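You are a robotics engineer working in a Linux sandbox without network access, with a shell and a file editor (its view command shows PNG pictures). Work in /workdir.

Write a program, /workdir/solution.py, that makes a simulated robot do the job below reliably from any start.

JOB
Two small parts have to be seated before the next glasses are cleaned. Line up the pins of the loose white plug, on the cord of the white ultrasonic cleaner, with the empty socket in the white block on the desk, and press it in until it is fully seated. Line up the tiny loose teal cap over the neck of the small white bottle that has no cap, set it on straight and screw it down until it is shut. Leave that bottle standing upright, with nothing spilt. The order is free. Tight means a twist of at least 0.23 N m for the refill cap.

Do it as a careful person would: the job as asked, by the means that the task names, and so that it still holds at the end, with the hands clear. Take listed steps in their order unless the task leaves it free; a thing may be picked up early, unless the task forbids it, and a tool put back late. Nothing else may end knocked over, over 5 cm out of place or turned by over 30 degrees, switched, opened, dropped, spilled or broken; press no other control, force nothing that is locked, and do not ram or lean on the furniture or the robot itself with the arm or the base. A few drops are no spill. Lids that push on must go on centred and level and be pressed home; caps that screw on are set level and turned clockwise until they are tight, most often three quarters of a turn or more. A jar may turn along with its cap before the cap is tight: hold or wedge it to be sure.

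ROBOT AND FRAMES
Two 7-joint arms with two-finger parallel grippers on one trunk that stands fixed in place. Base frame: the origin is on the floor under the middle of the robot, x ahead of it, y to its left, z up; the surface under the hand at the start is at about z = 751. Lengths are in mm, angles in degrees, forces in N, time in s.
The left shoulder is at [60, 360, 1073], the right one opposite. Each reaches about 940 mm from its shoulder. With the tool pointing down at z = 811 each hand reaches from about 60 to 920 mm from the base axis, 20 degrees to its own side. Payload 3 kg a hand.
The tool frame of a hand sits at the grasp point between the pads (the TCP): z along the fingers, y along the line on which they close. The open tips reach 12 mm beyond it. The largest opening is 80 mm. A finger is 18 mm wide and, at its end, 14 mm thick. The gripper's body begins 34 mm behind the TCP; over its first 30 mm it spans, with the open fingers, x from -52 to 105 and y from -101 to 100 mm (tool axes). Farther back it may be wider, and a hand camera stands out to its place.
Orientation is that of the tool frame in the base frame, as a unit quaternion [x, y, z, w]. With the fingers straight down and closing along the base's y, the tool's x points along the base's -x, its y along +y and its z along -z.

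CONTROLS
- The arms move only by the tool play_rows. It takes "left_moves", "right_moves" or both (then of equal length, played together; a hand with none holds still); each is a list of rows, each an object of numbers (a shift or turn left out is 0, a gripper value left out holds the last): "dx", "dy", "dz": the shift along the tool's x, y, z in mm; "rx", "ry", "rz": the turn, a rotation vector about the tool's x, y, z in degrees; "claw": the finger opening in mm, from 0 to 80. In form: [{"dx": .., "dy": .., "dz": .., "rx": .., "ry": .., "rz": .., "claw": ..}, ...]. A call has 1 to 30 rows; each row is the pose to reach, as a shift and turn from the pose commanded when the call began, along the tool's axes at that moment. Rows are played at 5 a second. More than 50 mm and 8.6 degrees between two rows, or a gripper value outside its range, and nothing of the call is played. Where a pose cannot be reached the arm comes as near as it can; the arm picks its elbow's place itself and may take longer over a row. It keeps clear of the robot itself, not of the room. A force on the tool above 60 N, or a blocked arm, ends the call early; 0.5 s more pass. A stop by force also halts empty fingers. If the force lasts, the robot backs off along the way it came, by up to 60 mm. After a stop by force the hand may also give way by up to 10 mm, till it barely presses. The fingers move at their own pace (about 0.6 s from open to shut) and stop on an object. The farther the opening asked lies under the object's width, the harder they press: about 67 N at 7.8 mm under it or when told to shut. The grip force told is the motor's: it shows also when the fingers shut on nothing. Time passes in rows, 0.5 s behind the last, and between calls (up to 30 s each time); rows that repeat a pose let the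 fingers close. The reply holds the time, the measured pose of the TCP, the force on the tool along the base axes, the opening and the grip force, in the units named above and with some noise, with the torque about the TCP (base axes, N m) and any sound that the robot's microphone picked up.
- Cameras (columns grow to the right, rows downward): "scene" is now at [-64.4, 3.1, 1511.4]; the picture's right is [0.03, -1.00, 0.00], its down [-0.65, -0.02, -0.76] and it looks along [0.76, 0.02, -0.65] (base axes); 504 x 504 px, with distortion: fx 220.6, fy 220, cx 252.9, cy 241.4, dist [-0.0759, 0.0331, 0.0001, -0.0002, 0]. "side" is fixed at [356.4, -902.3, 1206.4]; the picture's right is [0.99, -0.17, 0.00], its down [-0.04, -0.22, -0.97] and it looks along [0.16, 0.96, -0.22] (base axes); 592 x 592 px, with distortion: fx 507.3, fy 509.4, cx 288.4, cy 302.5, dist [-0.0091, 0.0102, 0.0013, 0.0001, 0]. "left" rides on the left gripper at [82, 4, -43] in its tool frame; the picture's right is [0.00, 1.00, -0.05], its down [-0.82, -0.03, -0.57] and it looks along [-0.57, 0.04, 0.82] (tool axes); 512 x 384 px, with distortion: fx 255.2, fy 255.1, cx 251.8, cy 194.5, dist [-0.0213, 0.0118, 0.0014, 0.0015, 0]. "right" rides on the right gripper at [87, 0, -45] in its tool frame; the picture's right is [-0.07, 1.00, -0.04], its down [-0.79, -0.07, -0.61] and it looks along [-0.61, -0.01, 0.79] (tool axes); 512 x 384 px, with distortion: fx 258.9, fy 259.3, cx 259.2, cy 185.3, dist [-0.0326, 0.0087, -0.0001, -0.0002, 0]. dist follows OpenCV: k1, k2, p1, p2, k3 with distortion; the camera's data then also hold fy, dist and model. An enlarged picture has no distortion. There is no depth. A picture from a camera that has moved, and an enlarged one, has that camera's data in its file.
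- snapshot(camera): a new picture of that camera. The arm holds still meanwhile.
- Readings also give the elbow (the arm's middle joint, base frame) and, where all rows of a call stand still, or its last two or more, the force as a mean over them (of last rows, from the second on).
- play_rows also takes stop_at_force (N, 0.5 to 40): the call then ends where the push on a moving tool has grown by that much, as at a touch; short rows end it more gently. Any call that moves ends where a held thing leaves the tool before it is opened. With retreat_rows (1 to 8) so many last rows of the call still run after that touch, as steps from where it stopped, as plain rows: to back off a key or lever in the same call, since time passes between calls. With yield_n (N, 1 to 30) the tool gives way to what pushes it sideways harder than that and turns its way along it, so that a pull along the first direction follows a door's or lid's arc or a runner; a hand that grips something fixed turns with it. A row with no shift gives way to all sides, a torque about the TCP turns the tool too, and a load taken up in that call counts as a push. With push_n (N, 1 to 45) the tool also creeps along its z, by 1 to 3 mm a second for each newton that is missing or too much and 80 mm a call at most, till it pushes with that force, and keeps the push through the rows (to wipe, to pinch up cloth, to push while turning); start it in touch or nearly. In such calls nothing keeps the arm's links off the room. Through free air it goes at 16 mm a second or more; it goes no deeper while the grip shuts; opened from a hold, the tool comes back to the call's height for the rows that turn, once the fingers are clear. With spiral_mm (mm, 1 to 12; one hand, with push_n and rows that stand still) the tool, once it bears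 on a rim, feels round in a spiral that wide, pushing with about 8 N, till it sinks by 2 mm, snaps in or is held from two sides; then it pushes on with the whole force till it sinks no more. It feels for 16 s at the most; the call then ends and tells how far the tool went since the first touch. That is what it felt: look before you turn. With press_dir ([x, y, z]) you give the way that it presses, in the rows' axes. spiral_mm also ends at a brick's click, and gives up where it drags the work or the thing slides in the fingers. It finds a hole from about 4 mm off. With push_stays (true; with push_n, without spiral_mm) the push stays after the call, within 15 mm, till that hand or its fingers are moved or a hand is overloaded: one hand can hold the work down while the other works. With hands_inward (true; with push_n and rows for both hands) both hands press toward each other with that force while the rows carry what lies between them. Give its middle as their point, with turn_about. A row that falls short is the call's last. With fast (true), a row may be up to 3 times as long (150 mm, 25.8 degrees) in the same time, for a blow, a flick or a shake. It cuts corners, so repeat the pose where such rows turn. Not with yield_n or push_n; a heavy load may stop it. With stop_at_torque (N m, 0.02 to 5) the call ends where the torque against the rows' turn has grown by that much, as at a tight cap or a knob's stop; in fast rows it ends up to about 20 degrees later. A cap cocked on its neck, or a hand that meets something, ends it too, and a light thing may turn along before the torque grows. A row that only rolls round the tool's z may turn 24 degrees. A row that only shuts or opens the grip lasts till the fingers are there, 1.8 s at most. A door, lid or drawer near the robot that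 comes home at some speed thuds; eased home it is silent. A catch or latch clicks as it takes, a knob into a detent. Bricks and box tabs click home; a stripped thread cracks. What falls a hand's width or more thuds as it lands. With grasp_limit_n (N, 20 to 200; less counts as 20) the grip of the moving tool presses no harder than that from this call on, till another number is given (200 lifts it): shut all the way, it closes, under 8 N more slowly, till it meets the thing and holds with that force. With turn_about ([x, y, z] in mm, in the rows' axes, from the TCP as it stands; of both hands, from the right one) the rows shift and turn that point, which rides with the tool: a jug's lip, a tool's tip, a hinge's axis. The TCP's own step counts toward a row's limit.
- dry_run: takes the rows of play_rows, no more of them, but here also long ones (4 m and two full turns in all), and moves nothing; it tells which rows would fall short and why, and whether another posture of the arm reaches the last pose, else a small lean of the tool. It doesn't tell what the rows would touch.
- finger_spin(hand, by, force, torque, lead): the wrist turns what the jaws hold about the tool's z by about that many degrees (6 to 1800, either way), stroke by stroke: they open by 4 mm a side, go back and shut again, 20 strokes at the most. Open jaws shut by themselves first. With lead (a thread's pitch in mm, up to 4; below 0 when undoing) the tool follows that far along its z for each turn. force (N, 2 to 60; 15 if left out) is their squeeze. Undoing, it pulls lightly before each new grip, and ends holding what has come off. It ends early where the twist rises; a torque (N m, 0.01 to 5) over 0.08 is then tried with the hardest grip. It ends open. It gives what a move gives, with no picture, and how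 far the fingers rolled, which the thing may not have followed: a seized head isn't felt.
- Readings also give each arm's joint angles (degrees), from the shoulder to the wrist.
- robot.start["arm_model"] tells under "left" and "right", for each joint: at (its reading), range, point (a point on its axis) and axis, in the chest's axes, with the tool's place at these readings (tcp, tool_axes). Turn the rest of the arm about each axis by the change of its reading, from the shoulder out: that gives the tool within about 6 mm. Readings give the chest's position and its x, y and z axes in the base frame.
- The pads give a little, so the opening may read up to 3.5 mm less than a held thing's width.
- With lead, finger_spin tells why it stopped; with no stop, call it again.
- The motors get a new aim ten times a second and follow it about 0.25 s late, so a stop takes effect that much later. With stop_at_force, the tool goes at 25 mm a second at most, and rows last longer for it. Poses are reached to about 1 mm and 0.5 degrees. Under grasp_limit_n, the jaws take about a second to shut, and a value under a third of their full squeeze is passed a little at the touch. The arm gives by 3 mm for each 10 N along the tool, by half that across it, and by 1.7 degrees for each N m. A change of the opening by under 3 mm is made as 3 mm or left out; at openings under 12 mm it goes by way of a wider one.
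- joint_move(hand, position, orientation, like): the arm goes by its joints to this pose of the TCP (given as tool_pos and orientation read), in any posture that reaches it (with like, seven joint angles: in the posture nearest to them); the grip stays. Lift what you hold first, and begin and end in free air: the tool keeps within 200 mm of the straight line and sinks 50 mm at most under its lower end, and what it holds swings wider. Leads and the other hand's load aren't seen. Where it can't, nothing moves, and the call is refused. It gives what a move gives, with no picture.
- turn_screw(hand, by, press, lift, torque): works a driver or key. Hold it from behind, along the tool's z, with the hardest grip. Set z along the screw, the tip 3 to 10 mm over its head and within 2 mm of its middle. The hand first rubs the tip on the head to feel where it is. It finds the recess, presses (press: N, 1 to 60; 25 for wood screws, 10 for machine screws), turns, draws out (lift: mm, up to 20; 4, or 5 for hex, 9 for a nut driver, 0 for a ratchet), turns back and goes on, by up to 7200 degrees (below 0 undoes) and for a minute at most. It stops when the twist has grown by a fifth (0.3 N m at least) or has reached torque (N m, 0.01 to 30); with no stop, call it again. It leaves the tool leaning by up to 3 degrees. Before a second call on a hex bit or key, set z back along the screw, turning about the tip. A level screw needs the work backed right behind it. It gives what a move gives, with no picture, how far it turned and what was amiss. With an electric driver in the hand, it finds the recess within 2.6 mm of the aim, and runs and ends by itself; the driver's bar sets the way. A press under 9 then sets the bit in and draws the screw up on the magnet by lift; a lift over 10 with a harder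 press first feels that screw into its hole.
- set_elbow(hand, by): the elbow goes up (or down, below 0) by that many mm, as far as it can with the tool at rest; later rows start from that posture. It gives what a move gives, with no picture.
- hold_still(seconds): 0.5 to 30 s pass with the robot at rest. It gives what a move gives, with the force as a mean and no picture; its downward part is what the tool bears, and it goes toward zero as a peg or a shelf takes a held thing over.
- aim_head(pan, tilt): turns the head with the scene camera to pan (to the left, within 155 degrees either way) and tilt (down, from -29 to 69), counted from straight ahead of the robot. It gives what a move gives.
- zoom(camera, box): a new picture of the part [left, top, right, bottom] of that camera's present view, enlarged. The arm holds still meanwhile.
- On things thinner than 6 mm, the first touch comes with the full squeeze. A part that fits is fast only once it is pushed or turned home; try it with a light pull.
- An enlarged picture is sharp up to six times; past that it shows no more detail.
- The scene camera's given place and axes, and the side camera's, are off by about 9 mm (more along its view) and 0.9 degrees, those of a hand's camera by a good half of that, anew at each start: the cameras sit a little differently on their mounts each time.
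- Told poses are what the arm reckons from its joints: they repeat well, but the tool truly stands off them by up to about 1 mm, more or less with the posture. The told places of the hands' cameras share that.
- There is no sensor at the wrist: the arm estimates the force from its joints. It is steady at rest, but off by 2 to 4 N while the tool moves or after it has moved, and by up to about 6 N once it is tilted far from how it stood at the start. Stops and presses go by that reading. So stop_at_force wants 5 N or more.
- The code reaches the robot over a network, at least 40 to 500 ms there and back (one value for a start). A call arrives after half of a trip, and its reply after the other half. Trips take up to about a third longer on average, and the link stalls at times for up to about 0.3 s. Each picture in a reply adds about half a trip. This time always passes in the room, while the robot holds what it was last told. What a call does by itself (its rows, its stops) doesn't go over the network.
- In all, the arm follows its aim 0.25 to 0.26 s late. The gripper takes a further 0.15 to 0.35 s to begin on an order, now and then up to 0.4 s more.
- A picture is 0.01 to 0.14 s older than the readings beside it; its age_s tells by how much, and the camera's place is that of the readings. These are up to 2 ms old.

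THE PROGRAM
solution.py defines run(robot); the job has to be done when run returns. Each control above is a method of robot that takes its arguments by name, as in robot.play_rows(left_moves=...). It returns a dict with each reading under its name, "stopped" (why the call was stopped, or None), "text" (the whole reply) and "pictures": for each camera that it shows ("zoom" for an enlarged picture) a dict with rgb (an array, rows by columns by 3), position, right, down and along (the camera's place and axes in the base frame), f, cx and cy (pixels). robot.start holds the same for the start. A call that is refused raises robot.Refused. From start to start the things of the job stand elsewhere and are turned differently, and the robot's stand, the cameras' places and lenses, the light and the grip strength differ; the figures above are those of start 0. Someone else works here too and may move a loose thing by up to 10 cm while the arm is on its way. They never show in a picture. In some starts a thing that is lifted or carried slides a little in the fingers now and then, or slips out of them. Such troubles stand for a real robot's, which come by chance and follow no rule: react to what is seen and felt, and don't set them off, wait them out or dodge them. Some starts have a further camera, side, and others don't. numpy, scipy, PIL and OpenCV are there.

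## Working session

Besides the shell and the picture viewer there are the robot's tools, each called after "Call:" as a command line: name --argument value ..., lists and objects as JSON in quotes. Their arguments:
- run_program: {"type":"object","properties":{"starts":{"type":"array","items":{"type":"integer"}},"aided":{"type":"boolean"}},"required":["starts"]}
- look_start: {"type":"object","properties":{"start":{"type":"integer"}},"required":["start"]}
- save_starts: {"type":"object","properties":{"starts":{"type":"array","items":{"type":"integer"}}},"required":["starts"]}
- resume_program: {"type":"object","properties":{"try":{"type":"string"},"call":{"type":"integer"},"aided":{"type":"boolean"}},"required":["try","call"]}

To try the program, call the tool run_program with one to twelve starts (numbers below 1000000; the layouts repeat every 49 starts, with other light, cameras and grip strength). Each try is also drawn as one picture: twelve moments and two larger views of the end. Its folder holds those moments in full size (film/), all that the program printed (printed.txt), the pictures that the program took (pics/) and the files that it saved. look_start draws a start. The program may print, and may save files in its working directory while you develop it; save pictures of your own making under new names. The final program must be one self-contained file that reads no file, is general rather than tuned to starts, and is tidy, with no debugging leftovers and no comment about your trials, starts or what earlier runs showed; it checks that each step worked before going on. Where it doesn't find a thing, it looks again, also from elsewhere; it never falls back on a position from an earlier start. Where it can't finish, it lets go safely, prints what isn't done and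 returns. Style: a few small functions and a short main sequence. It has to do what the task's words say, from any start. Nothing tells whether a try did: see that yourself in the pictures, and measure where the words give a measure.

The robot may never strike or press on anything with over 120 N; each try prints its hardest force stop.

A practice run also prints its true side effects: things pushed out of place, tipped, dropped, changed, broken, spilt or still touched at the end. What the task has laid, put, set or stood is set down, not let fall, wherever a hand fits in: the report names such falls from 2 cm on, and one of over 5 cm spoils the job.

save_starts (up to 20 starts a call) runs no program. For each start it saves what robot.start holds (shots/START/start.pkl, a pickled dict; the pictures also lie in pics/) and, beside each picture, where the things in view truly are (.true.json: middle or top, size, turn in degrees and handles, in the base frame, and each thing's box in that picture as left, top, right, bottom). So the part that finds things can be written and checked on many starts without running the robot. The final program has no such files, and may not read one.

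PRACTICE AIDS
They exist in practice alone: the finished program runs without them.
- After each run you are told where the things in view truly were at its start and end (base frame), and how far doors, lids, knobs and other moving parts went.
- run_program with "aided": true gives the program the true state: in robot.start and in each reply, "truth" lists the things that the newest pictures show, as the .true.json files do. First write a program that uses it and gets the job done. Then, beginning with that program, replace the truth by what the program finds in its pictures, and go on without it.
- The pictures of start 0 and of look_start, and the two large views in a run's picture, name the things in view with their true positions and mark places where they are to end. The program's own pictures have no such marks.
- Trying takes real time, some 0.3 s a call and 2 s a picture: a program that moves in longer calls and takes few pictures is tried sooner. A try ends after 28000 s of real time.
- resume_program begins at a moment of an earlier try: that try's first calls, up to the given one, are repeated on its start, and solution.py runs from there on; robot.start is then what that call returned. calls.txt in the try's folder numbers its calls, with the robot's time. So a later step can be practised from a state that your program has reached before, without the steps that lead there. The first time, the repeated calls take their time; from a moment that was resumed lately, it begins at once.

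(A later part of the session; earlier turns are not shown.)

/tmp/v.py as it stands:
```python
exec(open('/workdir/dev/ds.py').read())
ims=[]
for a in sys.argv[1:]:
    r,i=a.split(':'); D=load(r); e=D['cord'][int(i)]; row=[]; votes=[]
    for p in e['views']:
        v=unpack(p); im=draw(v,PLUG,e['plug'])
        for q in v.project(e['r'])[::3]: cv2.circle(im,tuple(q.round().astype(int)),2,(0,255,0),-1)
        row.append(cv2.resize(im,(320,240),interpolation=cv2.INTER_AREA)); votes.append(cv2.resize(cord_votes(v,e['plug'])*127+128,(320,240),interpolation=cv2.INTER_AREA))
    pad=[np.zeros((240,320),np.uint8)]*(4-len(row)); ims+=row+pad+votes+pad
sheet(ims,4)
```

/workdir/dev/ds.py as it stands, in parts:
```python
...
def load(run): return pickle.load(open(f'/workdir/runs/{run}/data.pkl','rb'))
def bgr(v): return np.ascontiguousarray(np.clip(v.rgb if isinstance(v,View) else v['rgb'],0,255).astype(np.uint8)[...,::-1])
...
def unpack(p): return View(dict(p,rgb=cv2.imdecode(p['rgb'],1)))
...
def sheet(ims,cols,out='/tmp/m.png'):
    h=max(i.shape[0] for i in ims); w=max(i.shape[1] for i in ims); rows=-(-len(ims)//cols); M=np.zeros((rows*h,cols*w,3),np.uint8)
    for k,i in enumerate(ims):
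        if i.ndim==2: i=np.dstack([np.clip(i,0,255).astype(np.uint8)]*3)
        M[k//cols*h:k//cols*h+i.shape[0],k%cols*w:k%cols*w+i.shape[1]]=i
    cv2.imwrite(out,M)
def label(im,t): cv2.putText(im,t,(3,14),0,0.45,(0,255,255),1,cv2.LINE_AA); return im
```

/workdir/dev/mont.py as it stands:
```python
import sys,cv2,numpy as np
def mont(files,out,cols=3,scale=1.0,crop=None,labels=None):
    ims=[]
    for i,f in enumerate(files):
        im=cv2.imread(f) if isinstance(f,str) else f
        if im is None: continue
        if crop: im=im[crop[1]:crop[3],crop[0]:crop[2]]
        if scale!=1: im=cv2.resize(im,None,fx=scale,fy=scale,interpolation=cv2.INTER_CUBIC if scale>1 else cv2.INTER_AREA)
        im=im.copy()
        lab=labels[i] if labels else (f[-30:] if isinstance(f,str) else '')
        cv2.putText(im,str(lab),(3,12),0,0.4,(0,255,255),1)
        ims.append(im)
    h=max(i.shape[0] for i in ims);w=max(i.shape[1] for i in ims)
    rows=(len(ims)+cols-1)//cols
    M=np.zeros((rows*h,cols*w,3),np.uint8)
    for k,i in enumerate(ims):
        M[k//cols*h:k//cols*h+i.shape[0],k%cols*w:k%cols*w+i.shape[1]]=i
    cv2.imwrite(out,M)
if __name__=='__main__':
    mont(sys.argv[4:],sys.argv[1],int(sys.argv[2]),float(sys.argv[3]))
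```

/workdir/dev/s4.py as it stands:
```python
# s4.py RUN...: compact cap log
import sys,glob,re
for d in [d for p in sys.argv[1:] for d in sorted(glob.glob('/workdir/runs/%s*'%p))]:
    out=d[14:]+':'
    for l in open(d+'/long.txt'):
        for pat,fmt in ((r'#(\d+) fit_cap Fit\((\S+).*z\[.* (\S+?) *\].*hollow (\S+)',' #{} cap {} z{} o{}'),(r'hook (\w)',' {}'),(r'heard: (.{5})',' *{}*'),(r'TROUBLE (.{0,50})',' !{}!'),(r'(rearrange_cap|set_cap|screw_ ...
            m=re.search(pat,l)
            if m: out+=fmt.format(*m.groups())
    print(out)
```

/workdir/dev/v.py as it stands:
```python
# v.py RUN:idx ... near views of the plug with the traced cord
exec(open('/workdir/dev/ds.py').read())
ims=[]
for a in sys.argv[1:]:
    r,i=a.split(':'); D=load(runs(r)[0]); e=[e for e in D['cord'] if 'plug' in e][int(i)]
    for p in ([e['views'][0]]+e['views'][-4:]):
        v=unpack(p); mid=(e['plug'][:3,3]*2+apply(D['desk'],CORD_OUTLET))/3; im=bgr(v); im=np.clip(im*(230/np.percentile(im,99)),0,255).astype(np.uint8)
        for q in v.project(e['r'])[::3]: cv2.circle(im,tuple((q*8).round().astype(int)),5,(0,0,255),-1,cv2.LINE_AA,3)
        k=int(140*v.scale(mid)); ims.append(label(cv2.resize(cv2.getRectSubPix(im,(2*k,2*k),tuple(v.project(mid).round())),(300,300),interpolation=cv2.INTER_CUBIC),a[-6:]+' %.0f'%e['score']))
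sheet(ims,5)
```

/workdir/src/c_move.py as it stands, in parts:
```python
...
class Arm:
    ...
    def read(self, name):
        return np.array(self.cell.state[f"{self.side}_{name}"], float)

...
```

Call:
run_program --starts '[294,295,297,298,303,307,309,311]' --aided true

```text
start 294: the program ran to its end; ended at 571 s after 408 calls; force stops 0; side effects: none; picture: runs/070_start294/film.png
truly, at the start (base frame, mm): ultrasonic cleaner plug middle [591.0, -26.0, 773.0], turned -134.0 degrees; socket middle [845.0, -198.0, 831.0], turned -86.0 degrees; refill bottle middle [306.0, 183.0, 803.0], turned 168.0 degrees; cleaner lid middle [633.0, 183.0, 845.0], turned to -0.0 degrees (shut 0.0, open 98.0); cleaner start button middle [576.0, 119.0, 835.0], slid to -0.0 (shut 0.0, open 2.0); refill cap middle [555.0, 468.0, 852.0], turned -111.0 degrees; ultrasonic cleaner middle [622.0, 183.0, 794.0], turned -86.0 degrees; keyboard middle [834.0, 110.0, 1041.0], turned -95.0 degrees; empty refill bottle middle [555.0, 468.0, 805.0], turned -111.0 degrees; lens brush middle [687.0, 353.0, 759.0], turned -26.0 degrees; measuring jug middle [382.0, 492.0, 824.0], turned -65.0 degrees; ultrasonic cleaner cord middle [654.0, -7.0, 803.0]; reading glasses middle [771.0, 93.0, 776.0], turned -78.0 degrees; computer power button middle [935.0, 266.0, 898.0], slid to -0.0 (shut 0.0, open 2.0); reading glasses right temple middle [846.0, 177.0, 775.0], turned to 0.0 degrees (shut 88.0, open 0.0); funnel middle [538.0, 571.0, 778.0], turned -81.0 degrees
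truly, at the end (base frame, mm): ultrasonic cleaner plug middle [831.0, -199.0, 831.0], turned -88.0 degrees; socket middle [845.0, -198.0, 831.0], turned -86.0 degrees; refill bottle middle [309.0, 183.0, 803.0], turned 166.0 degrees; refill cap middle [555.0, 468.0, 852.0], turned -111.0 degrees; measuring jug middle [382.0, 492.0, 824.0], turned -65.0 degrees; empty refill bottle middle [555.0, 468.0, 805.0], turned -111.0 degrees
truly, parts that move: cleaner lid turns from 0 (shut) to 98 (open) degrees: -0 at the start, -0 to -0 on the way, -0 at the end; cleaner start button slides from 0 (shut) to 2 (open) mm: -0 at the start, -0 to -0 on the way, -0 at the end; computer power button slides from 0 (shut) to 2 (open) mm: -0 at the start, -0 to -0 on the way, -0 at the end; reading glasses right temple turns from 88 (shut) to 0 (open) degrees: 0 at the start, 0 to 0 on the way, 0 at the end; reading glasses left temple turns from 84 (shut) to 0 (open) degrees: 0 at the start, 0 to 0 on the way, 0 at the end; desk lamp switch slides from 0 (shut) to 2 (open) mm: -0 at the start, -0 to -0 on the way, -0 at the end; monitor screen turns from 0 (shut) to 15 (open) degrees: -0 at the start, -0 to -0 on the way, -0 at the end; top pedestal drawer slides from 0 (shut) to 455 (open) mm: 0 at the start, 0 to 0 on the way, 0 at the end

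start 295: the program ran to its end; ended at 592 s after 413 calls; force stops 0; side effects: none; picture: runs/070_start295/film.png
truly, at the start (base frame, mm): ultrasonic cleaner plug middle [864.0, -32.0, 765.0], turned 84.0 degrees; socket middle [861.0, -240.0, 824.0], turned -88.0 degrees; refill bottle middle [355.0, 170.0, 796.0], turned 70.0 degrees; cleaner lid middle [662.0, 148.0, 838.0], turned to -0.0 degrees (shut 0.0, open 98.0); keyboard middle [891.0, 73.0, 1033.0], turned -102.0 degrees; cleaner start button middle [603.0, 86.0, 828.0], slid to -0.0 (shut 0.0, open 2.0); refill cap middle [577.0, 440.0, 845.0], turned -120.0 degrees; ultrasonic cleaner middle [651.0, 148.0, 787.0], turned -88.0 degrees; monitor screen middle [947.0, 479.0, 1252.0], turned to -0.0 degrees (shut 0.0, open 15.0); lens brush middle [736.0, 353.0, 752.0], turned -22.0 degrees; empty refill bottle middle [577.0, 440.0, 798.0], turned -120.0 degrees; refill cap middle [465.0, -137.0, 752.0], turned -48.0 degrees; monitor middle [985.0, 481.0, 1113.0], turned -88.0 degrees; computer mouse middle [1013.0, -52.0, 1039.0], turned -65.0 degrees; reading glasses middle [799.0, 54.0, 768.0], turned -80.0 degrees; ultrasonic cleaner cord middle [811.0, -48.0, 760.0]
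truly, at the end (base frame, mm): ultrasonic cleaner plug middle [847.0, -241.0, 824.0], turned -90.0 degrees; socket middle [861.0, -240.0, 824.0], turned -88.0 degrees; refill bottle middle [358.0, 172.0, 796.0], turned 72.0 degrees; measuring jug middle [434.0, 526.0, 817.0], turned -88.0 degrees; refill cap middle [577.0, 440.0, 845.0], turned -120.0 degrees; empty refill bottle middle [577.0, 440.0, 798.0], turned -120.0 degrees
truly, parts that move: cleaner lid turns from 0 (shut) to 98 (open) degrees: -0 at the start, -0 to -0 on the way, -0 at the end; cleaner start button slides from 0 (shut) to 2 (open) mm: -0 at the start, -0 to -0 on the way, -0 at the end; monitor screen turns from 0 (shut) to 15 (open) degrees: -0 at the start, -0 to -0 on the way, -0 at the end; reading glasses left temple turns from 84 (shut) to 0 (open) degrees: 0 at the start, 0 to 0 on the way, 0 at the end; desk lamp switch slides from 0 (shut) to 2 (open) mm: -0 at the start, -0 to -0 on the way, -0 at the end; reading glasses right temple turns from 88 (shut) to 0 (open) degrees: 0 at the start, 0 to 0 on the way, 0 at the end; computer power button slides from 0 (shut) to 2 (open) mm: -0 at the start, -0 to -0 on the way, -0 at the end; top pedestal drawer slides from 0 (shut) to 455 (open) mm: 0 at the start, 0 to 0 on the way, 0 at the end

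start 297: the program ran to its end; ended at 682 s after 424 calls; force stops 0; side effects: none; picture: runs/070_start297/film.png
truly, at the start (base frame, mm): ultrasonic cleaner plug middle [569.0, -2.0, 768.0], turned 23.0 degrees; socket middle [849.0, -127.0, 827.0], turned -88.0 degrees; refill bottle middle [513.0, -113.0, 799.0], turned -179.0 degrees; keyboard middle [866.0, 224.0, 1036.0], turned -88.0 degrees; cleaner start button middle [591.0, 200.0, 831.0], slid to -0.0 (shut 0.0, open 2.0); cleaner lid middle [651.0, 262.0, 840.0], turned to -0.0 degrees (shut 0.0, open 98.0); ultrasonic cleaner middle [640.0, 261.0, 790.0], turned -88.0 degrees; ultrasonic cleaner cord middle [662.0, 7.0, 773.0]; reading glasses middle [788.0, 166.0, 771.0], turned -80.0 degrees; refill cap middle [452.0, -20.0, 755.0], turned -102.0 degrees; reading glasses left temple middle [885.0, 117.0, 770.0], turned to 0.0 degrees (shut 84.0, open 0.0); reading glasses right temple middle [863.0, 245.0, 770.0], turned to 0.0 degrees (shut 88.0, open 0.0); computer mouse middle [1031.0, 29.0, 1042.0], turned -92.0 degrees; lens brush middle [673.0, 425.0, 755.0], turned -18.0 degrees
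truly, at the end (base frame, mm): ultrasonic cleaner plug middle [835.0, -128.0, 827.0], turned -88.0 degrees; socket middle [849.0, -127.0, 827.0], turned -88.0 degrees; refill bottle middle [514.0, -110.0, 799.0], turned -179.0 degrees; measuring jug middle [423.0, 640.0, 820.0], turned -88.0 degrees
truly, parts that move: cleaner start button slides from 0 (shut) to 2 (open) mm: -0 at the start, -0 to -0 on the way, -0 at the end; cleaner lid turns from 0 (shut) to 98 (open) degrees: -0 at the start, -0 to -0 on the way, -0 at the end; reading glasses left temple turns from 84 (shut) to 0 (open) degrees: 0 at the start, 0 to 0 on the way, 0 at the end; reading glasses right temple turns from 88 (shut) to 0 (open) degrees: 0 at the start, 0 to 0 on the way, 0 at the end; desk lamp switch slides from 0 (shut) to 2 (open) mm: -0 at the start, -0 to -0 on the way, -0 at the end; top pedestal drawer slides from 0 (shut) to 455 (open) mm: 0 at the start, 0 to 0 on the way, 0 at the end; middle pedestal drawer slides from 0 (shut) to 455 (open) mm: 0 at the start, 0 to 0 on the way, 0 at the end
plug_in, try 1: what the hand carried slipped out or got caught

start 298: the program ran to its end; ended at 517 s after 345 calls; force stops 0; side effects: none; picture: runs/070_start298/film.png
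truly, at the start (base frame, mm): ultrasonic cleaner plug middle [782.0, -19.0, 765.0], turned 170.0 degrees; socket middle [902.0, -167.0, 824.0], turned -92.0 degrees; refill bottle middle [488.0, 121.0, 796.0], turned 136.0 degrees; cleaner lid middle [731.0, 234.0, 837.0], turned to -0.0 degrees (shut 0.0, open 98.0); keyboard middle [930.0, 194.0, 1033.0], turned -86.0 degrees; cleaner start button middle [667.0, 177.0, 828.0], slid to -0.0 (shut 0.0, open 2.0); refill cap middle [666.0, 529.0, 845.0], turned -69.0 degrees; ultrasonic cleaner middle [720.0, 235.0, 787.0], turned -92.0 degrees; refill cap middle [525.0, -47.0, 751.0], turned -129.0 degrees
truly, at the end (base frame, mm): ultrasonic cleaner plug middle [888.0, -167.0, 824.0], turned -92.0 degrees; socket middle [902.0, -167.0, 824.0], turned -92.0 degrees; refill bottle middle [487.0, 125.0, 796.0], turned 138.0 degrees; measuring jug middle [529.0, 627.0, 817.0], turned -92.0 degrees; refill cap middle [666.0, 529.0, 845.0], turned -69.0 degrees
truly, parts that move: cleaner lid turns from 0 (shut) to 98 (open) degrees: -0 at the start, -0 to -0 on the way, -0 at the end; cleaner start button slides from 0 (shut) to 2 (open) mm: -0 at the start, -0 to -0 on the way, -0 at the end; reading glasses left temple turns from 84 (shut) to 0 (open) degrees: 0 at the start, 0 to 0 on the way, 0 at the end; desk lamp switch slides from 0 (shut) to 2 (open) mm: -0 at the start, -0 to -0 on the way, -0 at the end; reading glasses right temple turns from 88 (shut) to 0 (open) degrees: 0 at the start, 0 to 0 on the way, 0 at the end; computer power button slides from 0 (shut) to 2 (open) mm: -0 at the start, -0 to -0 on the way, -0 at the end; top pedestal drawer slides from 0 (shut) to 455 (open) mm: 0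 at the start, 0 to 0 on the way, 0 at the end; middle pedestal drawer slides from 0 (shut) to 455 (open) mm: 0 at the start, 0 to 0 on the way, 0 at the end

start 303: the program ran to its end; ended at 659 s after 426 calls; force stops 0; side effects: none; picture: runs/070_start303/film.png
truly, at the start (base frame, mm): ultrasonic cleaner plug middle [730.0, -91.0, 775.0], turned -149.0 degrees; socket middle [972.0, -150.0, 834.0], turned -88.0 degrees; refill bottle middle [457.0, 129.0, 806.0], turned 178.0 degrees; cleaner start button middle [712.0, 175.0, 838.0], slid to -0.0 (shut 0.0, open 2.0); cleaner lid middle [771.0, 238.0, 847.0], turned to -0.0 degrees (shut 0.0, open 98.0); keyboard middle [953.0, 175.0, 1042.0], turned -86.0 degrees; ultrasonic cleaner middle [760.0, 237.0, 796.0], turned -88.0 degrees; refill cap middle [586.0, -63.0, 761.0], turned -104.0 degrees
truly, at the end (base frame, mm): ultrasonic cleaner plug middle [959.0, -150.0, 834.0], turned -88.0 degrees; socket middle [972.0, -150.0, 834.0], turned -88.0 degrees; refill bottle middle [459.0, 128.0, 806.0], turned 178.0 degrees
truly, parts that move: cleaner start button slides from 0 (shut) to 2 (open) mm: -0 at the start, -0 to -0 on the way, -0 at the end; cleaner lid turns from 0 (shut) to 98 (open) degrees: -0 at the start, -0 to -0 on the way, -0 at the end; reading glasses left temple turns from 84 (shut) to 0 (open) degrees: 0 at the start, 0 to 0 on the way, 0 at the end; desk lamp switch slides from 0 (shut) to 2 (open) mm: -0 at the start, -0 to -0 on the way, -0 at the end; reading glasses right temple turns from 88 (shut) to 0 (open) degrees: 0 at the start, 0 to 0 on the way, 0 at the end; top pedestal drawer slides from 0 (shut) to 455 (open) mm: 0 at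 the start, 0 to 0 on the way, 0 at the end; middle pedestal drawer slides from 0 (shut) to 455 (open) mm: 0 at the start, 0 to 0 on the way, 0 at the end

start 307: the program ran to its end; ended at 1452 s after 1062 calls; force stops 0; side effects: none; picture: runs/070_start307/film.png
truly, at the start (base frame, mm): ultrasonic cleaner plug middle [746.0, -56.0, 762.0], turned -43.0 degrees; socket middle [909.0, -231.0, 821.0], turned -93.0 degrees; refill bottle middle [535.0, 182.0, 793.0], turned -49.0 degrees; cleaner start button middle [679.0, 116.0, 825.0], slid to -0.0 (shut 0.0, open 2.0); cleaner lid middle [743.0, 173.0, 834.0], turned to -0.0 degrees (shut 0.0, open 98.0); ultrasonic cleaner middle [732.0, 174.0, 784.0], turned -93.0 degrees; refill cap middle [527.0, -88.0, 748.0], turned -54.0 degrees; keyboard middle [934.0, 75.0, 1031.0], turned -96.0 degrees; refill cap middle [680.0, 480.0, 842.0], turned -110.0 degrees; ultrasonic cleaner cord middle [748.0, -59.0, 771.0]; lens brush middle [749.0, 375.0, 749.0], turned -54.0 degrees; empty refill bottle middle [680.0, 480.0, 795.0], turned -110.0 degrees
truly, at the end (base frame, mm): ultrasonic cleaner plug middle [705.0, -162.0, 762.0], turned -54.0 degrees; socket middle [909.0, -231.0, 821.0], turned -93.0 degrees; refill bottle middle [538.0, 181.0, 793.0], turned -61.0 degrees; measuring jug middle [547.0, 569.0, 814.0], turned -93.0 degrees
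truly, parts that move: cleaner start button slides from 0 (shut) to 2 (open) mm: -0 at the start, -0 to -0 on the way, -0 at the end; cleaner lid turns from 0 (shut) to 98 (open) degrees: -0 at the start, -0 to -0 on the way, -0 at the end; reading glasses left temple turns from 84 (shut) to 0 (open) degrees: 0 at the start, 0 to 0 on the way, 0 at the end; reading glasses right temple turns from 88 (shut) to 0 (open) degrees: 0 at the start, 0 to 0 on the way, 0 at the end; top pedestal drawer slides from 0 (shut) to 455 (open) mm: 0 at the start, 0 to 0 on the way, 0 at the end; computer power button slides from 0 (shut) to 2 (open) mm: -0 at the start, -0 to -0 on the way, -0 at the end; desk lamp switch slides from 0 (shut) to 2 (open) mm: -0 at the start, -0 to -0 on the way, -0 at the end; middle pedestal drawer slides from 0 (shut) to 455 (open) mm: 0 at the start, 0 to 0 on the way, 0 at the end
plug_in, try 1: the plug has turned in the fingers
plug_in, try 2: the plug is not in the socket
plug_in, try 3: the plug was not found
plug_in, try 4: what the hand carried slipped out or got caught
plug_in, try 5: the plug was not found
plug_in, try 6: the plug was not found
plug_in, try 7: the plug was not found
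plug_in, try 8: the plug was not found
plug_in, try 9: the plug was not found
plug_in, try 10: the plug was not found
plug_in, try 11: the plug was not found
plug_in, try 12: the plug was not found
Not done: the plug is not seated in the socket.

start 309: the program ran to its end; ended at 664 s after 413 calls; force stops 0; side effects: none; picture: runs/070_start309/film.png
truly, at the start (base frame, mm): ultrasonic cleaner plug middle [869.0, -13.0, 772.0], turned -107.0 degrees; socket middle [929.0, -207.0, 829.0], turned -95.0 degrees; refill bottle middle [444.0, 164.0, 801.0], turned 152.0 degrees; cleaner start button middle [710.0, 147.0, 833.0], slid to -0.0 (shut 0.0, open 2.0); cleaner lid middle [776.0, 202.0, 842.0], turned to -0.0 degrees (shut 0.0, open 98.0); refill cap middle [556.0, -66.0, 757.0], turned -127.0 degrees; keyboard middle [948.0, 118.0, 1039.0], turned -93.0 degrees; ultrasonic cleaner middle [765.0, 203.0, 792.0], turned -95.0 degrees; refill cap middle [734.0, 514.0, 850.0], turned -130.0 degrees; empty refill bottle middle [734.0, 514.0, 803.0], turned -130.0 degrees
truly, at the end (base frame, mm): ultrasonic cleaner plug middle [916.0, -205.0, 829.0], turned -96.0 degrees; socket middle [929.0, -207.0, 829.0], turned -95.0 degrees; refill bottle middle [445.0, 164.0, 801.0], turned 153.0 degrees; measuring jug middle [544.0, 618.0, 822.0], turned -56.0 degrees
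truly, parts that move: cleaner start button slides from 0 (shut) to 2 (open) mm: -0 at the start, -0 to -0 on the way, -0 at the end; cleaner lid turns from 0 (shut) to 98 (open) degrees: -0 at the start, -0 to -0 on the way, -0 at the end; reading glasses left temple turns from 84 (shut) to 0 (open) degrees: 0 at the start, 0 to 0 on the way, 0 at the end; reading glasses right temple turns from 88 (shut) to 0 (open) degrees: 0 at the start, 0 to 0 on the way, 0 at the end; computer power button slides from 0 (shut) to 2 (open) mm: -0 at the start, -0 to -0 on the way, -0 at the end; top pedestal drawer slides from 0 (shut) to 455 (open) mm: 0 at the start, 0 to 0 on the way, 0 at the end; middle pedestal drawer slides from 0 (shut) to 455 (open) mm: 0 at the start, 0 to 0 on the way, 0 at the end

start 311: the program ran to its end; ended at 701 s after 426 calls; force stops 0; side effects: none; picture: runs/070_start311/film.png
truly, at the start (base frame, mm): ultrasonic cleaner plug middle [700.0, 10.0, 763.0], turned 100.0 degrees; socket middle [919.0, -172.0, 820.0], turned -91.0 degrees; refill bottle middle [505.0, 48.0, 792.0], turned 152.0 degrees; cleaner start button middle [676.0, 166.0, 824.0], slid to -0.0 (shut 0.0, open 2.0); cleaner lid middle [738.0, 226.0, 834.0], turned to -0.0 degrees (shut 0.0, open 98.0); ultrasonic cleaner middle [727.0, 226.0, 783.0], turned -91.0 degrees; keyboard middle [916.0, 139.0, 1030.0], turned -90.0 degrees; refill cap middle [666.0, 534.0, 841.0], turned -137.0 degrees
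truly, at the end (base frame, mm): ultrasonic cleaner plug middle [906.0, -172.0, 820.0], turned 89.0 degrees; socket middle [919.0, -172.0, 820.0], turned -91.0 degrees; refill bottle middle [508.0, 51.0, 792.0], turned 152.0 degrees; measuring jug middle [502.0, 658.0, 813.0], turned -38.0 degrees; refill cap middle [666.0, 534.0, 841.0], turned -137.0 degrees
truly, parts that move: cleaner start button slides from 0 (shut) to 2 (open) mm: -0 at the start, -0 to -0 on the way, -0 at the end; cleaner lid turns from 0 (shut) to 98 (open) degrees: -0 at the start, -0 to -0 on the way, -0 at the end; reading glasses left temple turns from 84 (shut) to 0 (open) degrees: 0 at the start, 0 to 0 on the way, 0 at the end; desk lamp switch slides from 0 (shut) to 2 (open) mm: -0 at the start, -0 to -0 on the way, -0 at the end; reading glasses right temple turns from 88 (shut) to 0 (open) degrees: 0 at the start, 0 to 0 on the way, 0 at the end; computer power button slides from 0 (shut) to 2 (open) mm: -0 at the start, -0 to -0 on the way, -0 at the end; top pedestal drawer slides from 0 (shut) to 455 (open) mm: 0 at the start, 0 to 0 on the way, 0 at the end; middle pedestal drawer slides from 0 (shut) to 455 (open) mm: 0 at the start, 0 to 0 on the way, 0 at the end
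```

```bash
cd /workdir && python dev/s3.py 070 | sed 's/ CAP.*//' ; python dev/s4.py 070 | sed 's/ -\?0\.0[0-9]//g; s/!plug_in[^!]*!//g'; grep "spot_plug" runs/070_start307/log.txt | tr '\n' ' '
```

```text
070_start294:
  #92 z0.92 fit 0.88 p(-3.08r){sideH l65 r25 h1.3 a-0 w70} s(0.58r){END l33 r24 h0.0 a-0 w-14} c0.88 c0.89 shift
  #161 z0.81 fit 0.95 p(-0.43r){side l2 r0 h1.6 a0 w-324} c0.93 c0.91 h0.94 touch16.0 spiral3.8 in3.8 insert touch13.0 *snap* press s(2.49r)
  cleaner [0. 0. 0.]
070_start295:
  #93 z0.87 fit 0.90 d(0.29r) drag
  #149 z0.87 fit 0.93 p(2.40r){side l20 r-0 h0.0 a0 w-112} c0.91 c0.88 h0.96 touch19.0 spiral13.5 in13.5 insert touch15.4 *snap* press s(2.49r)
  cleaner [-9. -6.  0.]
070_start297:
  #90 z0.91 fit 0.98 p(1.56r){side l1 r-0 h0.0 a0 w249} c0.96 c0.97 !what the hand carried sl g51.7
  #159 z0.9 fit 0.97 p(1.94r){side l9 r-0 h0.0 a0 w241} c0.96 c0.97 h0.95 touch7.2 in7.2 insert touch12.9 *snap* press s(2.53r)
  cleaner [0. 0. 0.]
070_start298:
  #97 z0.88 fit 0.92 p(-0.01r){side l29 r18 h0.0 a-0 w-240} c0.95 c0.99 h0.86 touch7.4 in7.1 insert touch13.0 *snap* press s(2.56r)
  cleaner [0. 0. 0.]
070_start303:
  #87 z0.84 fit 0.97 s(2.39r){side l6 r0 h0.0 a-0 w-29} c0.93 c0.92 shift
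  #157 z0.92 fit 0.96 p(0.60r){sideH l11 r3 h0.0 a0 w80} c0.93 c0.95 h0.97 touch6.4 in6.4 insert touch14.0 *snap* press s(2.71l)
  cleaner [0. 0. 0.]
070_start307:
  #86 z0.89 fit 0.95 p(-1.73r){side^ l27 r10 h0.9 a4 w108} s(1.07r){side l17 r0 h1.0 a0 w-10} c0.8 c0.67 shift
  #155 z0.89 fit 0.93 p(-1.21r){side^ l27 r5 h1.1 a4 w125} c0.79 c0.89 h0.86 !the plug has turned in t g51.5
  #234 z0.89 fit 0.95 p(0.04r){side^ l27 r5 h0.0 a0 w114} c0.8 c0.75 h0.57 touch19.7 spiral8.4 in3.1 insert touch13.1 !the plug is not in the s g79.6
  #339 z-0. fit 0.90 p(-8.76r){side^ l50 r-44 h3.9 a0 w-344} s(-16.40r){side l40 r-44 h4.6 a0 w-108} c0.92 c0.92 shift !the plug was not found g58.3
  #447 z0.03 fit 0.93 p(-1.10r){side^ l40 r-21 h2.6 a0 w99} c0.78 c0.92 !what the hand carried sl g51.8 !the plug was not found g51.8 !the plug was not found g51.8 !the plug was not found g51.8 !the plug was not found g51.8 !the plug was not found g51.8 !the plug was not found g51.8 !the plug was not found g51.8
  #784 z0.15 fit 0.94 s(-2.17r){side l18 r-180 h1.4 a0 w-37} c0.91 c0.92 shift !the plug was not found g57.6 s(2.49r)
  cleaner [ 23. -77.   0.]
070_start309:
  #88 z1. fit 0.94 d(0.06l) drag
  #147 z0.97 fit 0.97 p(1.00r){side l11 r3 h0.0 a0 w-252} c0.96 c0.87 h0.96 touch17.0 spiral9.7 in9.7 insert touch13.3 *snap* press s(2.73l)
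  cleaner [0. 0. 0.]
070_start311:
  #86 z0.7 fit 0.95 p(-3.11r){side^ l33 r5 h1.5 a0 w-348} s(-1.24l){side l32 r22 h0.0 a0 w23} c0.92 c0.92 shift
  #158 z0.7 fit 0.96 p(-0.64r){side^ l21 r5 h0.0 a0 w-378} c0.9 c0.76 h0.92 touch14.5 in6.8 insert touch13.2 *snap* press s(2.57l)
  cleaner [ 2. -1.  0.]
070_start294: *snap'* #248 cap 1.00 z1. o1.00 F m0.54bottler T set_cap P(2.49r 4.00) m0.78bottler -0.21 0.36 0.43 0.40 screw_cap CAP [ 0.  0. 48.] PLUG [-14.  -1.   0.] t567.7
070_start295: m0.75bottles *snap'* m0.75bottles #237 cap 0.99 z1. o1.00 T set_cap m0.73bottles P(2.49r 3.99) m0.77bottler -0.10 -0.19 0.19 0.51 0.29 0.42 0.42 0.52 screw_cap m0.74bottles CAP [ 0.  0. 48.] PLUG [-14.  -1.   0.] t589.1
070_start297:  *snap'* #249 cap 1.00 z1. o0.99 F m0.46bottler T set_cap P(2.53r 3.65) m0.78bottler -0.11 0.59 0.41 0.65 screw_cap CAP [ 0.  0. 48.] PLUG [-14.  -1.   0.] t677.2
070_start298: *snap'* #193 cap 0.99 z1. o1.00 T set_cap P(2.56r 3.38) m0.79bottler 0.21 0.52 0.36 screw_cap CAP [ 0.  0. 47.] PLUG [-14.   0.   0.] t513.1
070_start303: *snap'* #248 cap 1.00 z1. o1.00 F m0.50bottler T set_cap P(2.71l 3.63) m0.78bottlel 0.14 0.46 0.37 screw_cap CAP [ 0.  0. 47.] PLUG [-13.   0.   0.] t655.4
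070_start307:             #875 cap 1.00 z1. o1.00 T set_cap P(2.49r 3.94) m0.79bottler -0.14 -0.16 0.19 0.28 0.40 0.38 0.37 screw_cap CAP [ 0.  0. 47.] PLUG [-204.   69.  -59.] t1449.0
070_start309: reach#185 *snap'* #240 cap 1.00 z1. o1.00 T set_cap P(2.73l 3.71) -0.14 -0.10 -0.12 0.57 0.38 0.45 screw_cap m0.78bottles CAP [ 0.  0. 48.] PLUG [-13.   2.   0.] t659.0
070_start311: *snap'* #251 cap 1.00 z1. o0.99 F m0.54bottler F m0.51bottler T set_cap P(2.57l 3.88) 0.18 0.45 0.45 screw_cap CAP [ 0.  0. 48.] PLUG [-13.   0.   0.] t695.9
#71 spot_plug [733.23 -61.02 771.38]   #86 spot_plug [735.64 -60.2  770.65]   #140 spot_plug [716.69 -54.61 770.86]   #155 spot_plug [715.35 -53.8  773.78]   #219 spot_plug [724.09 -49.36 769.93]   #234 spot_plug [726.3  -46.54 766.54]   #318 spot_plug [ 890.22 -150.82  777.51]   #339 spot_plug [ 887.01 -150.17  775.47]   #392 spot_plug [ 688.31 -185.45  777.11]   #408 spot_plug [709.17 234.79 777.37]   #429 spot_plug [ 687.59 -182.98  774.62]   #447 spot_plug [ 687.42 -181.87  773.26]   #500 spot_plug [ 687.15 -151.52  777.22]   #519 spot_plug [898.95 144.73 781.95]   #540 spot_plug [ 686.9  -154.42  781.19]   #558 spot_plug [722.36 127.97 770.77]   #579 spot_plug [ 684.04 -152.54  782.09]   #595 spot_plug [734.62 244.27 769.59]   #615 spot_plug [ 689.06 -151.13  775.56]   #631 spot_plug [913.1  106.34 770.39]   #652 spot_plug [902.6   48.   782.55]   #668 spot_plug [ 690.99 -150.95  771.85]   #690 spot_plug [ 687.38 -152.5   778.45]   #709 spot_plug [911.35  71.77 771.32]   #728 spot_plug [ 691.54 -159.81  778.88]   #744 spot_plug [711.63 181.99 767.29]   #765 spot_plug [ 694.38 -157.38  776.64]   #784 spot_plug [ 693.74 -155.21  774.02]   #839 spot_plug [ 711.83 -155.98  773.51]   #856 spot_plug [767.37 221.74 763.8 ]   
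```

```bash
cd /workdir && python dev/s3.py 070_start307 070_start311 070_start294 >/dev/null; cp /tmp/m.png /tmp/m1.png; awk '/#26[6-9] |#27[0-9] |#28[0-9] |#29[0-9] |#30[0-2] |^  (near|touch|spiral|in|press|after)/' runs/070_start307/long.txt | grep -v "zoom\|joint" | sed 's/Tz [-0-9.]* [-0-9.]* //; s/\[ *-\?[0-9]*\.  *-\?[0-9]*\. .*\.\]//' | cut -c1-170 | head -60; python dev/v.py 070_start307:0 070_start307:2 070_start307:3 070_start307:4
```

```text
  in hand 0.86 [-0.59  1.67 -0.28] [9.97 0.   0.02]
   #266 play_ r 379.4 [827.8, -225.0, 823.2] F [1.7, 2.2, -1.1] gap 35.3 20.8   
  in hand 0.57 [-0.24  9.2   1.72] [ 8.06 -0.02  0.32]
   #268 play_ r 380.7 [848.0, -227.0, 821.1] F [-2.9, 0.7, -1.9] gap 35.3 20.9   
   #269 play_ r 381.9 [851.0, -228.2, 823.2] F [-4.1, 2.0, -1.1] gap 35.3 21.2   
   #270 play_ r 383.0 [851.5, -228.6, 822.3] F [-2.8, 0.8, 0.1] gap 35.3 21.1   
   #271 play_ r 384.2 [851.7, -227.5, 823.0] F [3.5, 0.2, -1.5] gap 35.3 21.1   
  near 384.2 [851.7, -227.5, 823.0] F [3.5, 0.2, -1.5] gap 35.3 ([878.0, -230.0, 840.0], 84.0, 119) ([909.0, -231.0, 821.0], -93.0, 90)
   #272 play_ r 386.1 [858.0, -227.8, 822.1] F [3.7, 0.5, -1.7] gap 35.3 21.7  {'stop_at_force': 8} ["stopped in row 7 (right hand): the force on the tool changed by as m
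  touch 19.7 386.1 [858.0, -227.8, 822.1] F [3.7, 0.5, -1.7] gap 35.3 ([881.0, -230.0, 843.0], 84.0, 134)
   #273 play_ r 402.4 [869.4, -226.5, 818.5] F [1.9, -1.5, -2.0] gap 0.0 16.0  {'push_n': 15, 'spiral_mm': 5} ['the right tool went since the first touch: [11.4, 1.9, -3.
  spiral 8.4 402.4 [869.4, -226.5, 818.5] F [1.9, -1.5, -2.0] gap 0.0 ([875.0, -202.0, 854.0], 69.0, 166)
   #274 play_ r 403.9 [874.6, -227.7, 818.0] F [2.5, -0.2, -0.8] gap 0.0 16.4  {'stop_at_force': 15} 
  in 3.1 403.9 [874.6, -227.7, 818.0] F [2.5, -0.2, -0.8] gap 0.0 ([875.0, -205.0, 853.0], 73.0, 169)
   #275 play_ r 405.9 [874.4, -226.4, 819.2] F [2.9, -0.3, -0.2] gap 52.2 0.2   
   #276 play_ r 407.7 [804.6, -223.3, 818.9] F [2.7, -1.1, 0.0] gap 52.2 0.1   
#276 insert_plug   
  press with right [ 801.3 -225.2  823.4] z[ 0.99 -0.05 -0.09] h-3
   #278 play_ r 411.0 [800.9, -225.3, 823.4] F [1.8, -0.1, 0.4] gap 0.0 16.9   
   #279 play_ r 414.9 [846.1, -227.3, 822.6] F [1.9, -0.1, 1.2] gap 0.0 16.8  {'stop_at_force': 6} 
  touch 13.1 414.9 [846.1, -227.3, 822.6] F [1.9, -0.1, 1.2] gap 0.0 ([896.0, -158.0, 763.0], 49.0, 90)
   #280 play_ r 415.7 [847.6, -228.0, 823.4] F [2.3, 0.3, 1.3] gap 0.0 16.7   
  press 11.6 415.7 [847.6, -228.0, 823.4] F [2.3, 0.3, 1.3] gap 0.0 ([896.0, -158.0, 763.0], 49.0, 90)
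   #281 play_ r 416.4 [849.2, -228.0, 823.5] F [2.6, 0.6, 0.6] gap 0.0 16.6   
  press 10.0 416.4 [849.2, -228.0, 823.5] F [2.6, 0.6, 0.6] gap 0.0 ([896.0, -158.0, 763.0], 49.0, 90)
   #282 play_ r 417.2 [850.3, -228.1, 823.4] F [2.7, -0.1, 0.4] gap 0.0 16.2   
  press 8.9 417.2 [850.3, -228.1, 823.4] F [2.7, -0.1, 0.4] gap 0.0 ([896.0, -158.0, 763.0], 49.0, 90)
   #283 play_ r 417.9 [852.1, -227.5, 823.8] F [4.0, -0.7, 1.1] gap 0.0 16.7   
  press 7.1 417.9 [852.1, -227.5, 823.8] F [4.0, -0.7, 1.1] gap 0.0 ([896.0, -158.0, 763.0], 49.0, 90)
   #284 play_ r 418.7 [852.9, -227.9, 823.5] F [3.4, -2.0, 1.0] gap 0.0 16.7   
  press 6.3 418.7 [852.9, -227.9, 823.5] F [3.4, -2.0, 1.0] gap 0.0 ([896.0, -158.0, 763.0], 49.0, 90)
   #285 play_ r 419.4 [853.9, -227.9, 823.4] F [3.2, -2.4, 0.5] gap 0.0 16.2   
  press 5.3 419.4 [853.9, -227.9, 823.4] F [3.2, -2.4, 0.5] gap 0.0 ([896.0, -158.0, 763.0], 49.0, 90)
   #286 play_ r 420.1 [855.9, -228.1, 823.1] F [2.2, -3.0, -0.8] gap 0.0 16.9   
  press 3.3 420.1 [855.9, -228.1, 823.1] F [2.2, -3.0, -0.8] gap 0.0 ([896.0, -158.0, 763.0], 49.0, 90)
   #287 play_ r 420.9 [857.0, -228.1, 822.9] F [1.0, -3.0, -0.8] gap 0.0 16.3   
  press 2.2 420.9 [857.0, -228.1, 822.9] F [1.0, -3.0, -0.8] gap 0.0 ([896.0, -158.0, 763.0], 49.0, 90)
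   #288 play_ r 421.6 [858.0, -227.8, 822.9] F [1.4, -1.7, 0.1] gap 0.0 16.9   
  press 1.2 421.6 [858.0, -227.8, 822.9] F [1.4, -1.7, 0.1] gap 0.0 ([896.0, -158.0, 763.0], 49.0, 90)
   #289 play_ r 422.4 [858.9, -228.1, 823.2] F [0.7, -1.2, -0.7] gap 0.0 16.7   
  press 0.3 422.4 [858.9, -228.1, 823.2] F [0.7, -1.2, -0.7] gap 0.0 ([896.0, -158.0, 763.0], 49.0, 90)
   #290 play_ r 423.1 [861.2, -228.3, 822.8] F [0.7, -0.9, 0.5] gap 0.0 16.4   
  press -2.0 423.1 [861.2, -228.3, 822.8] F [0.7, -0.9, 0.5] gap 0.0 ([896.0, -158.0, 763.0], 49.0, 90)
   #291 play_ r 423.9 [862.1, -228.3, 822.9] F [0.7, -0.9, 0.8] gap 0.0 16.2   
  press -2.9 423.9 [862.1, -228.3, 822.9] F [0.7, -0.9, 0.8] gap 0.0 ([896.0, -158.0, 763.0], 49.0, 90)
   #292 play_ r 424.6 [863.1, -228.2, 823.1] F [1.7, -0.3, 0.8] gap 0.0 16.3   
  press -3.9 424.6 [863.1, -228.2, 823.1] F [1.7, -0.3, 0.8] gap 0.0 ([896.0, -158.0, 763.0], 49.0, 90)
   #293 play_ r 425.4 [864.3, -228.3, 823.2] F [1.9, -0.3, 0.8] gap 0.0 16.3   
  press -5.1 425.4 [864.3, -228.3, 823.2] F [1.9, -0.3, 0.8] gap 0.0 ([896.0, -158.0, 763.0], 49.0, 90)
   #294 play_ r 426.1 [866.1, -228.1, 823.4] F [2.3, 1.4, 0.3] gap 0.0 16.8   
  press -6.9 426.1 [866.1, -228.1, 823.4] F [2.3, 1.4, 0.3] gap 0.0 ([896.0, -158.0, 763.0], 49.0, 90)
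   #295 play_ r 426.9 [866.9, -228.3, 823.2] F [1.6, 1.4, -0.4] gap 0.0 16.2   
  press -7.7 426.9 [866.9, -228.3, 823.2] F [1.6, 1.4, -0.4] gap 0.0 ([896.0, -158.0, 763.0], 49.0, 90)
   #296 play_ r 429.0 [801.6, -225.3, 823.7] F [2.4, 0.0, 1.0] gap 0.0 16.4   
  after 429.0 [801.6, -225.3, 823.7] F [2.4, 0.0, 1.0] gap 0.0 ([896.0, -158.0, 763.0], 49.0, 90) ([909.0, -231.0, 821.0], -93.0, 90)
   #297 play_ r 430.4 [801.7, -225.4, 823.8] F [2.5, 0.0, 0.9] gap 79.6 0.2   
#297 press_plug FAILED the plug is not in the socket
```

View /tmp/m1.png

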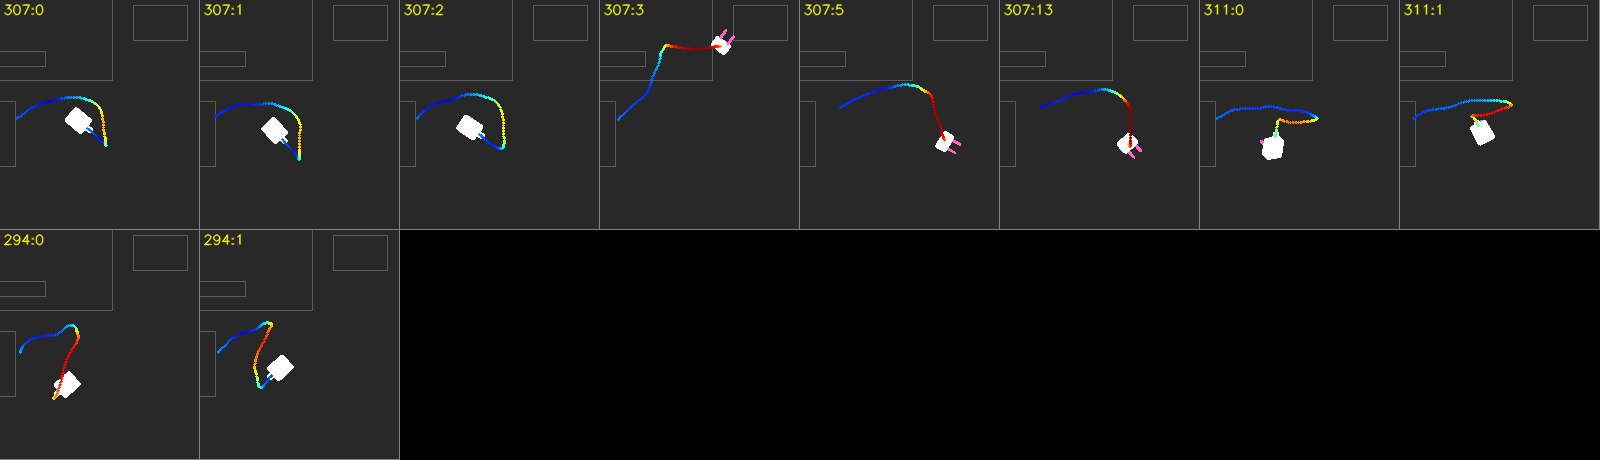

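View /tmp/m.png

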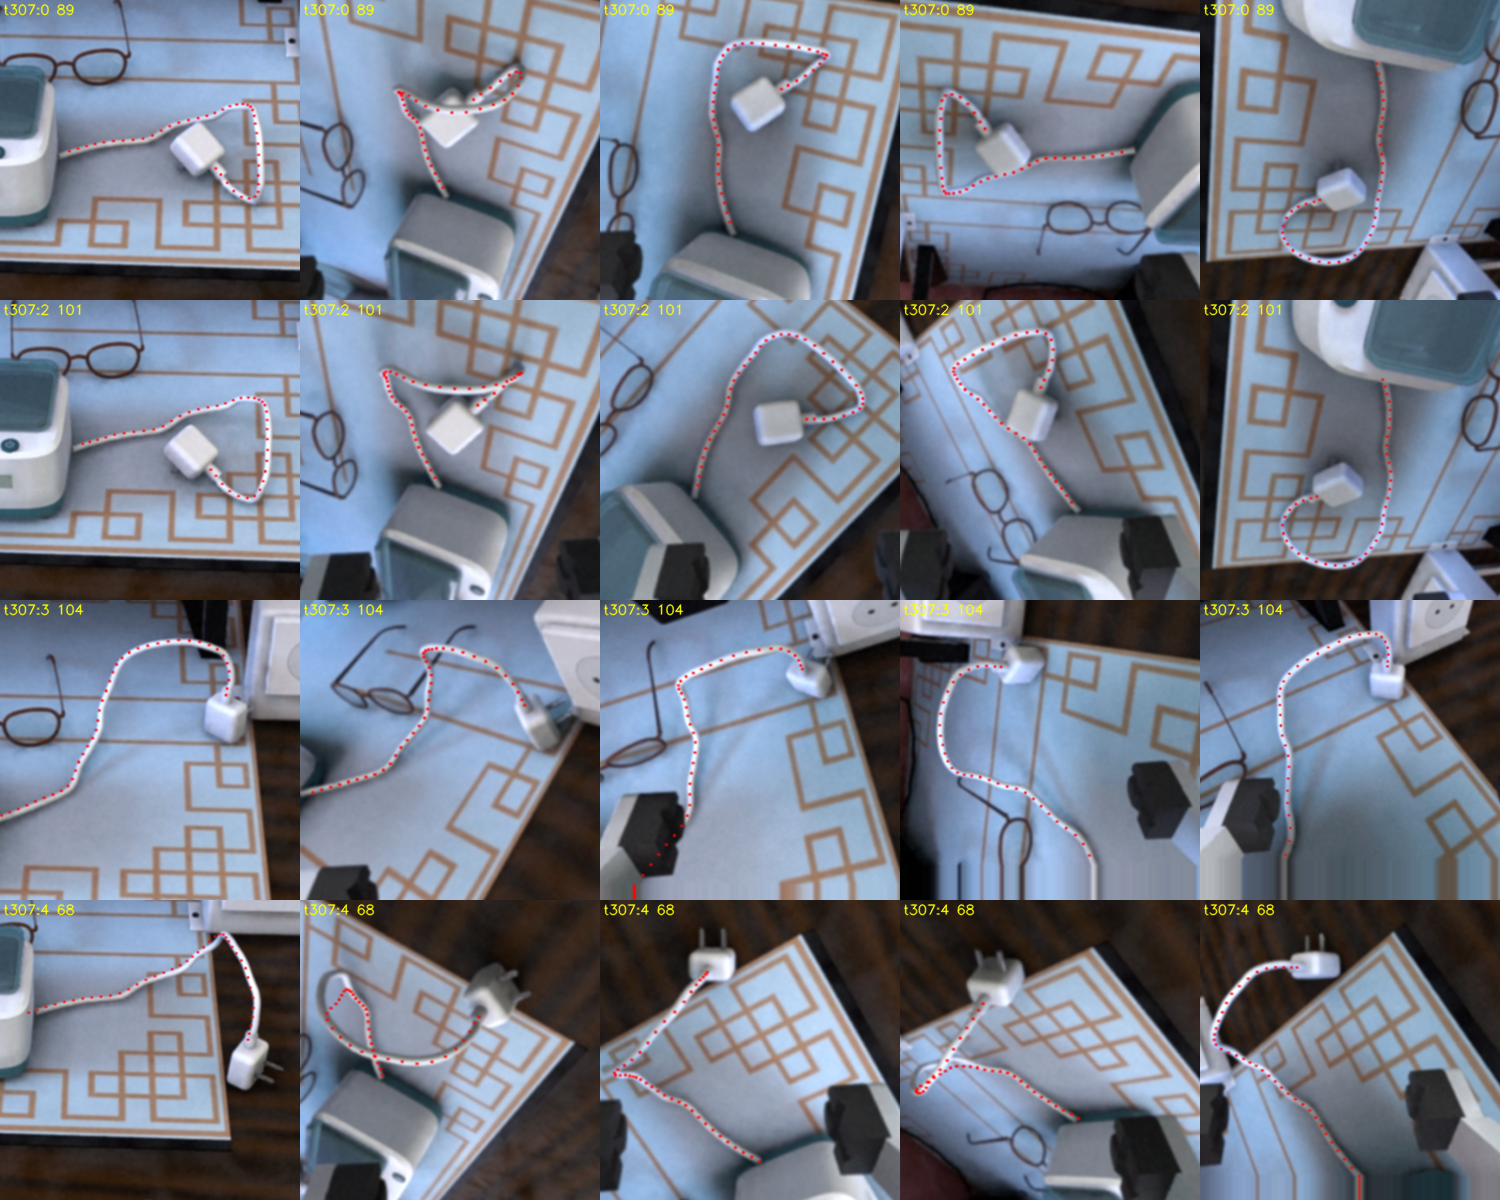

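```bash
cd /workdir && python - <<'E'
import pickle,numpy as np
D=pickle.load(open('runs/070_start307/data.pkl','rb'))
last=None
for i,t in enumerate(D['truth']['ultrasonic cleaner']):
    k=(t['centre'],t['yaw'])
    if k!=last: print(i,k)
    last=k
print(i, D['truth']['ultrasonic cleaner'][0])
E
python dev/s3.py 053 054 056 057 058 060 062 | grep -B1 'p([^ ]*{side^[^}]*} c' | cut -c1-200; python - <<'E'
exec(open('/workdir/dev/ds.py').read())
D=load('070_start307'); sheet([label(cv2.resize(bgr(unpack(e['views'][0])),(300,300)),str(i)) for i,e in enumerate(D['cord0'][:7])]+[cv2.resize(bgr(unpack(D['cord0'][-1]['views'][0])),(300,300))],4)
E
```

```text
0 ([732.0, 174.0, 784.0], -93.0)
225 ([755.0, 111.0, 784.0], -93.0)
226 ([755.0, 109.0, 784.0], -93.0)
294 ([755.0, 105.0, 784.0], -94.0)
295 ([755.0, 97.0, 784.0], -95.0)
715 {'name': 'ultrasonic cleaner', 'centre': [732.0, 174.0, 784.0], 'size': [205.0, 125.0, 82.0], 'yaw': -93.0, 'tilt': 0, 'foot_top_z': [743.0, 825.0]}
053_start13: p(-0.72r){side^ l27 r5 h0.6 a8 w118} c0.79 c0.88 h0.85 touch11.5 in7.4 insert Traceback Traceback
  cleaner [0. 0. 0.]
053_start18: p(-3.02l){SLV^ l43 r-28 h0.2 a-12 w164} c0.94 c0.95 !the fingers missed what  g24.1 p(-4.32l){side^ l63 r-22 h0.9 a-24 w128} c0.95 c0.39 !the plug is no longer wh g51.9
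  cleaner [0. 0. 0.]
053_start28: p(0.31r){side^ l26 r-5 h0.0 a0 w129} c0.88 c0.69 h0.82 touch6.1 in6.1 insert Traceback Traceback
--
  cleaner [0. 0. 0.]
056_start211: p(-1.23r){side^ l49 r23 h0.1 a0 w-190} c0.94 c0.94 !the fingers missed what  g51.5 s(-0.59r){END l49 r40 h0.0 a0 w-46} c0.95 c0.96 !what the hand carried sl g58.0 p(-2.48r){SLV^ l24 r10 
--
  cleaner [0. 0. 0.]
057_start221: p(-5.15r){side^ l59 r-34 h3.1 a0 w124} s(1.33l){END l25 r-50 h0.0 a0 w2} c0.94 c0.9 shift p(0.70r){side l15 r-7 h0.0 a-0 w248} c0.87 c0.81 !what the hand carried sl g51.5 p(-5.45r){side^
--
  cleaner [0. 0. 0.]
058_start240: s(-0.80r){END l42 r40 h0.6 a0 w-46} c0.91 c0.9 !the fingers missed what  g58.1 d(0.61l) drag p(0.50l){side^ l45 r8 h0.0 a-0 w-62} c0.94 c0.94 h0.85 touch11.9 in7.9 insert touch13.1 *snap
--
  cleaner [0. 0. 0.]
058_start243: p(1.73r){side l52 r-0 h0.0 a-0 w-188} c0.94 c0.96 h0.93 touch22.0 spiral16.7 h0.96 touch20.8 spiral15.7 h0.93 touch21.5 spiral16.6 !the pins did not find th g52.1 p(0.53r){side^ l1 r0 h0
--
  cleaner [-3. -4.  0.]
060_start260: d(-2.78r) drag s(1.36r){side l25 r9 h0.0 a0 w-28} c0.89 c0.84 shift s(-0.65l){END l36 r50 h0.0 a0 w-38} c0.95 c0.97 shift p(-2.97r){side^ l31 r28 h0.0 a0 w199} c0.78 c0.78 h0.85 touch9.6
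  cleaner [  46. -110.    0.]
060_start262: p(-0.74r){side^ l14 r22 h0.0 a0 w-20} c0.93 c0.71 h0.7 touch13.6 in13.6 insert touch13.8 press !the plug did not go home g79.8 touch13.4 press !the plug did not go home g79.8
```

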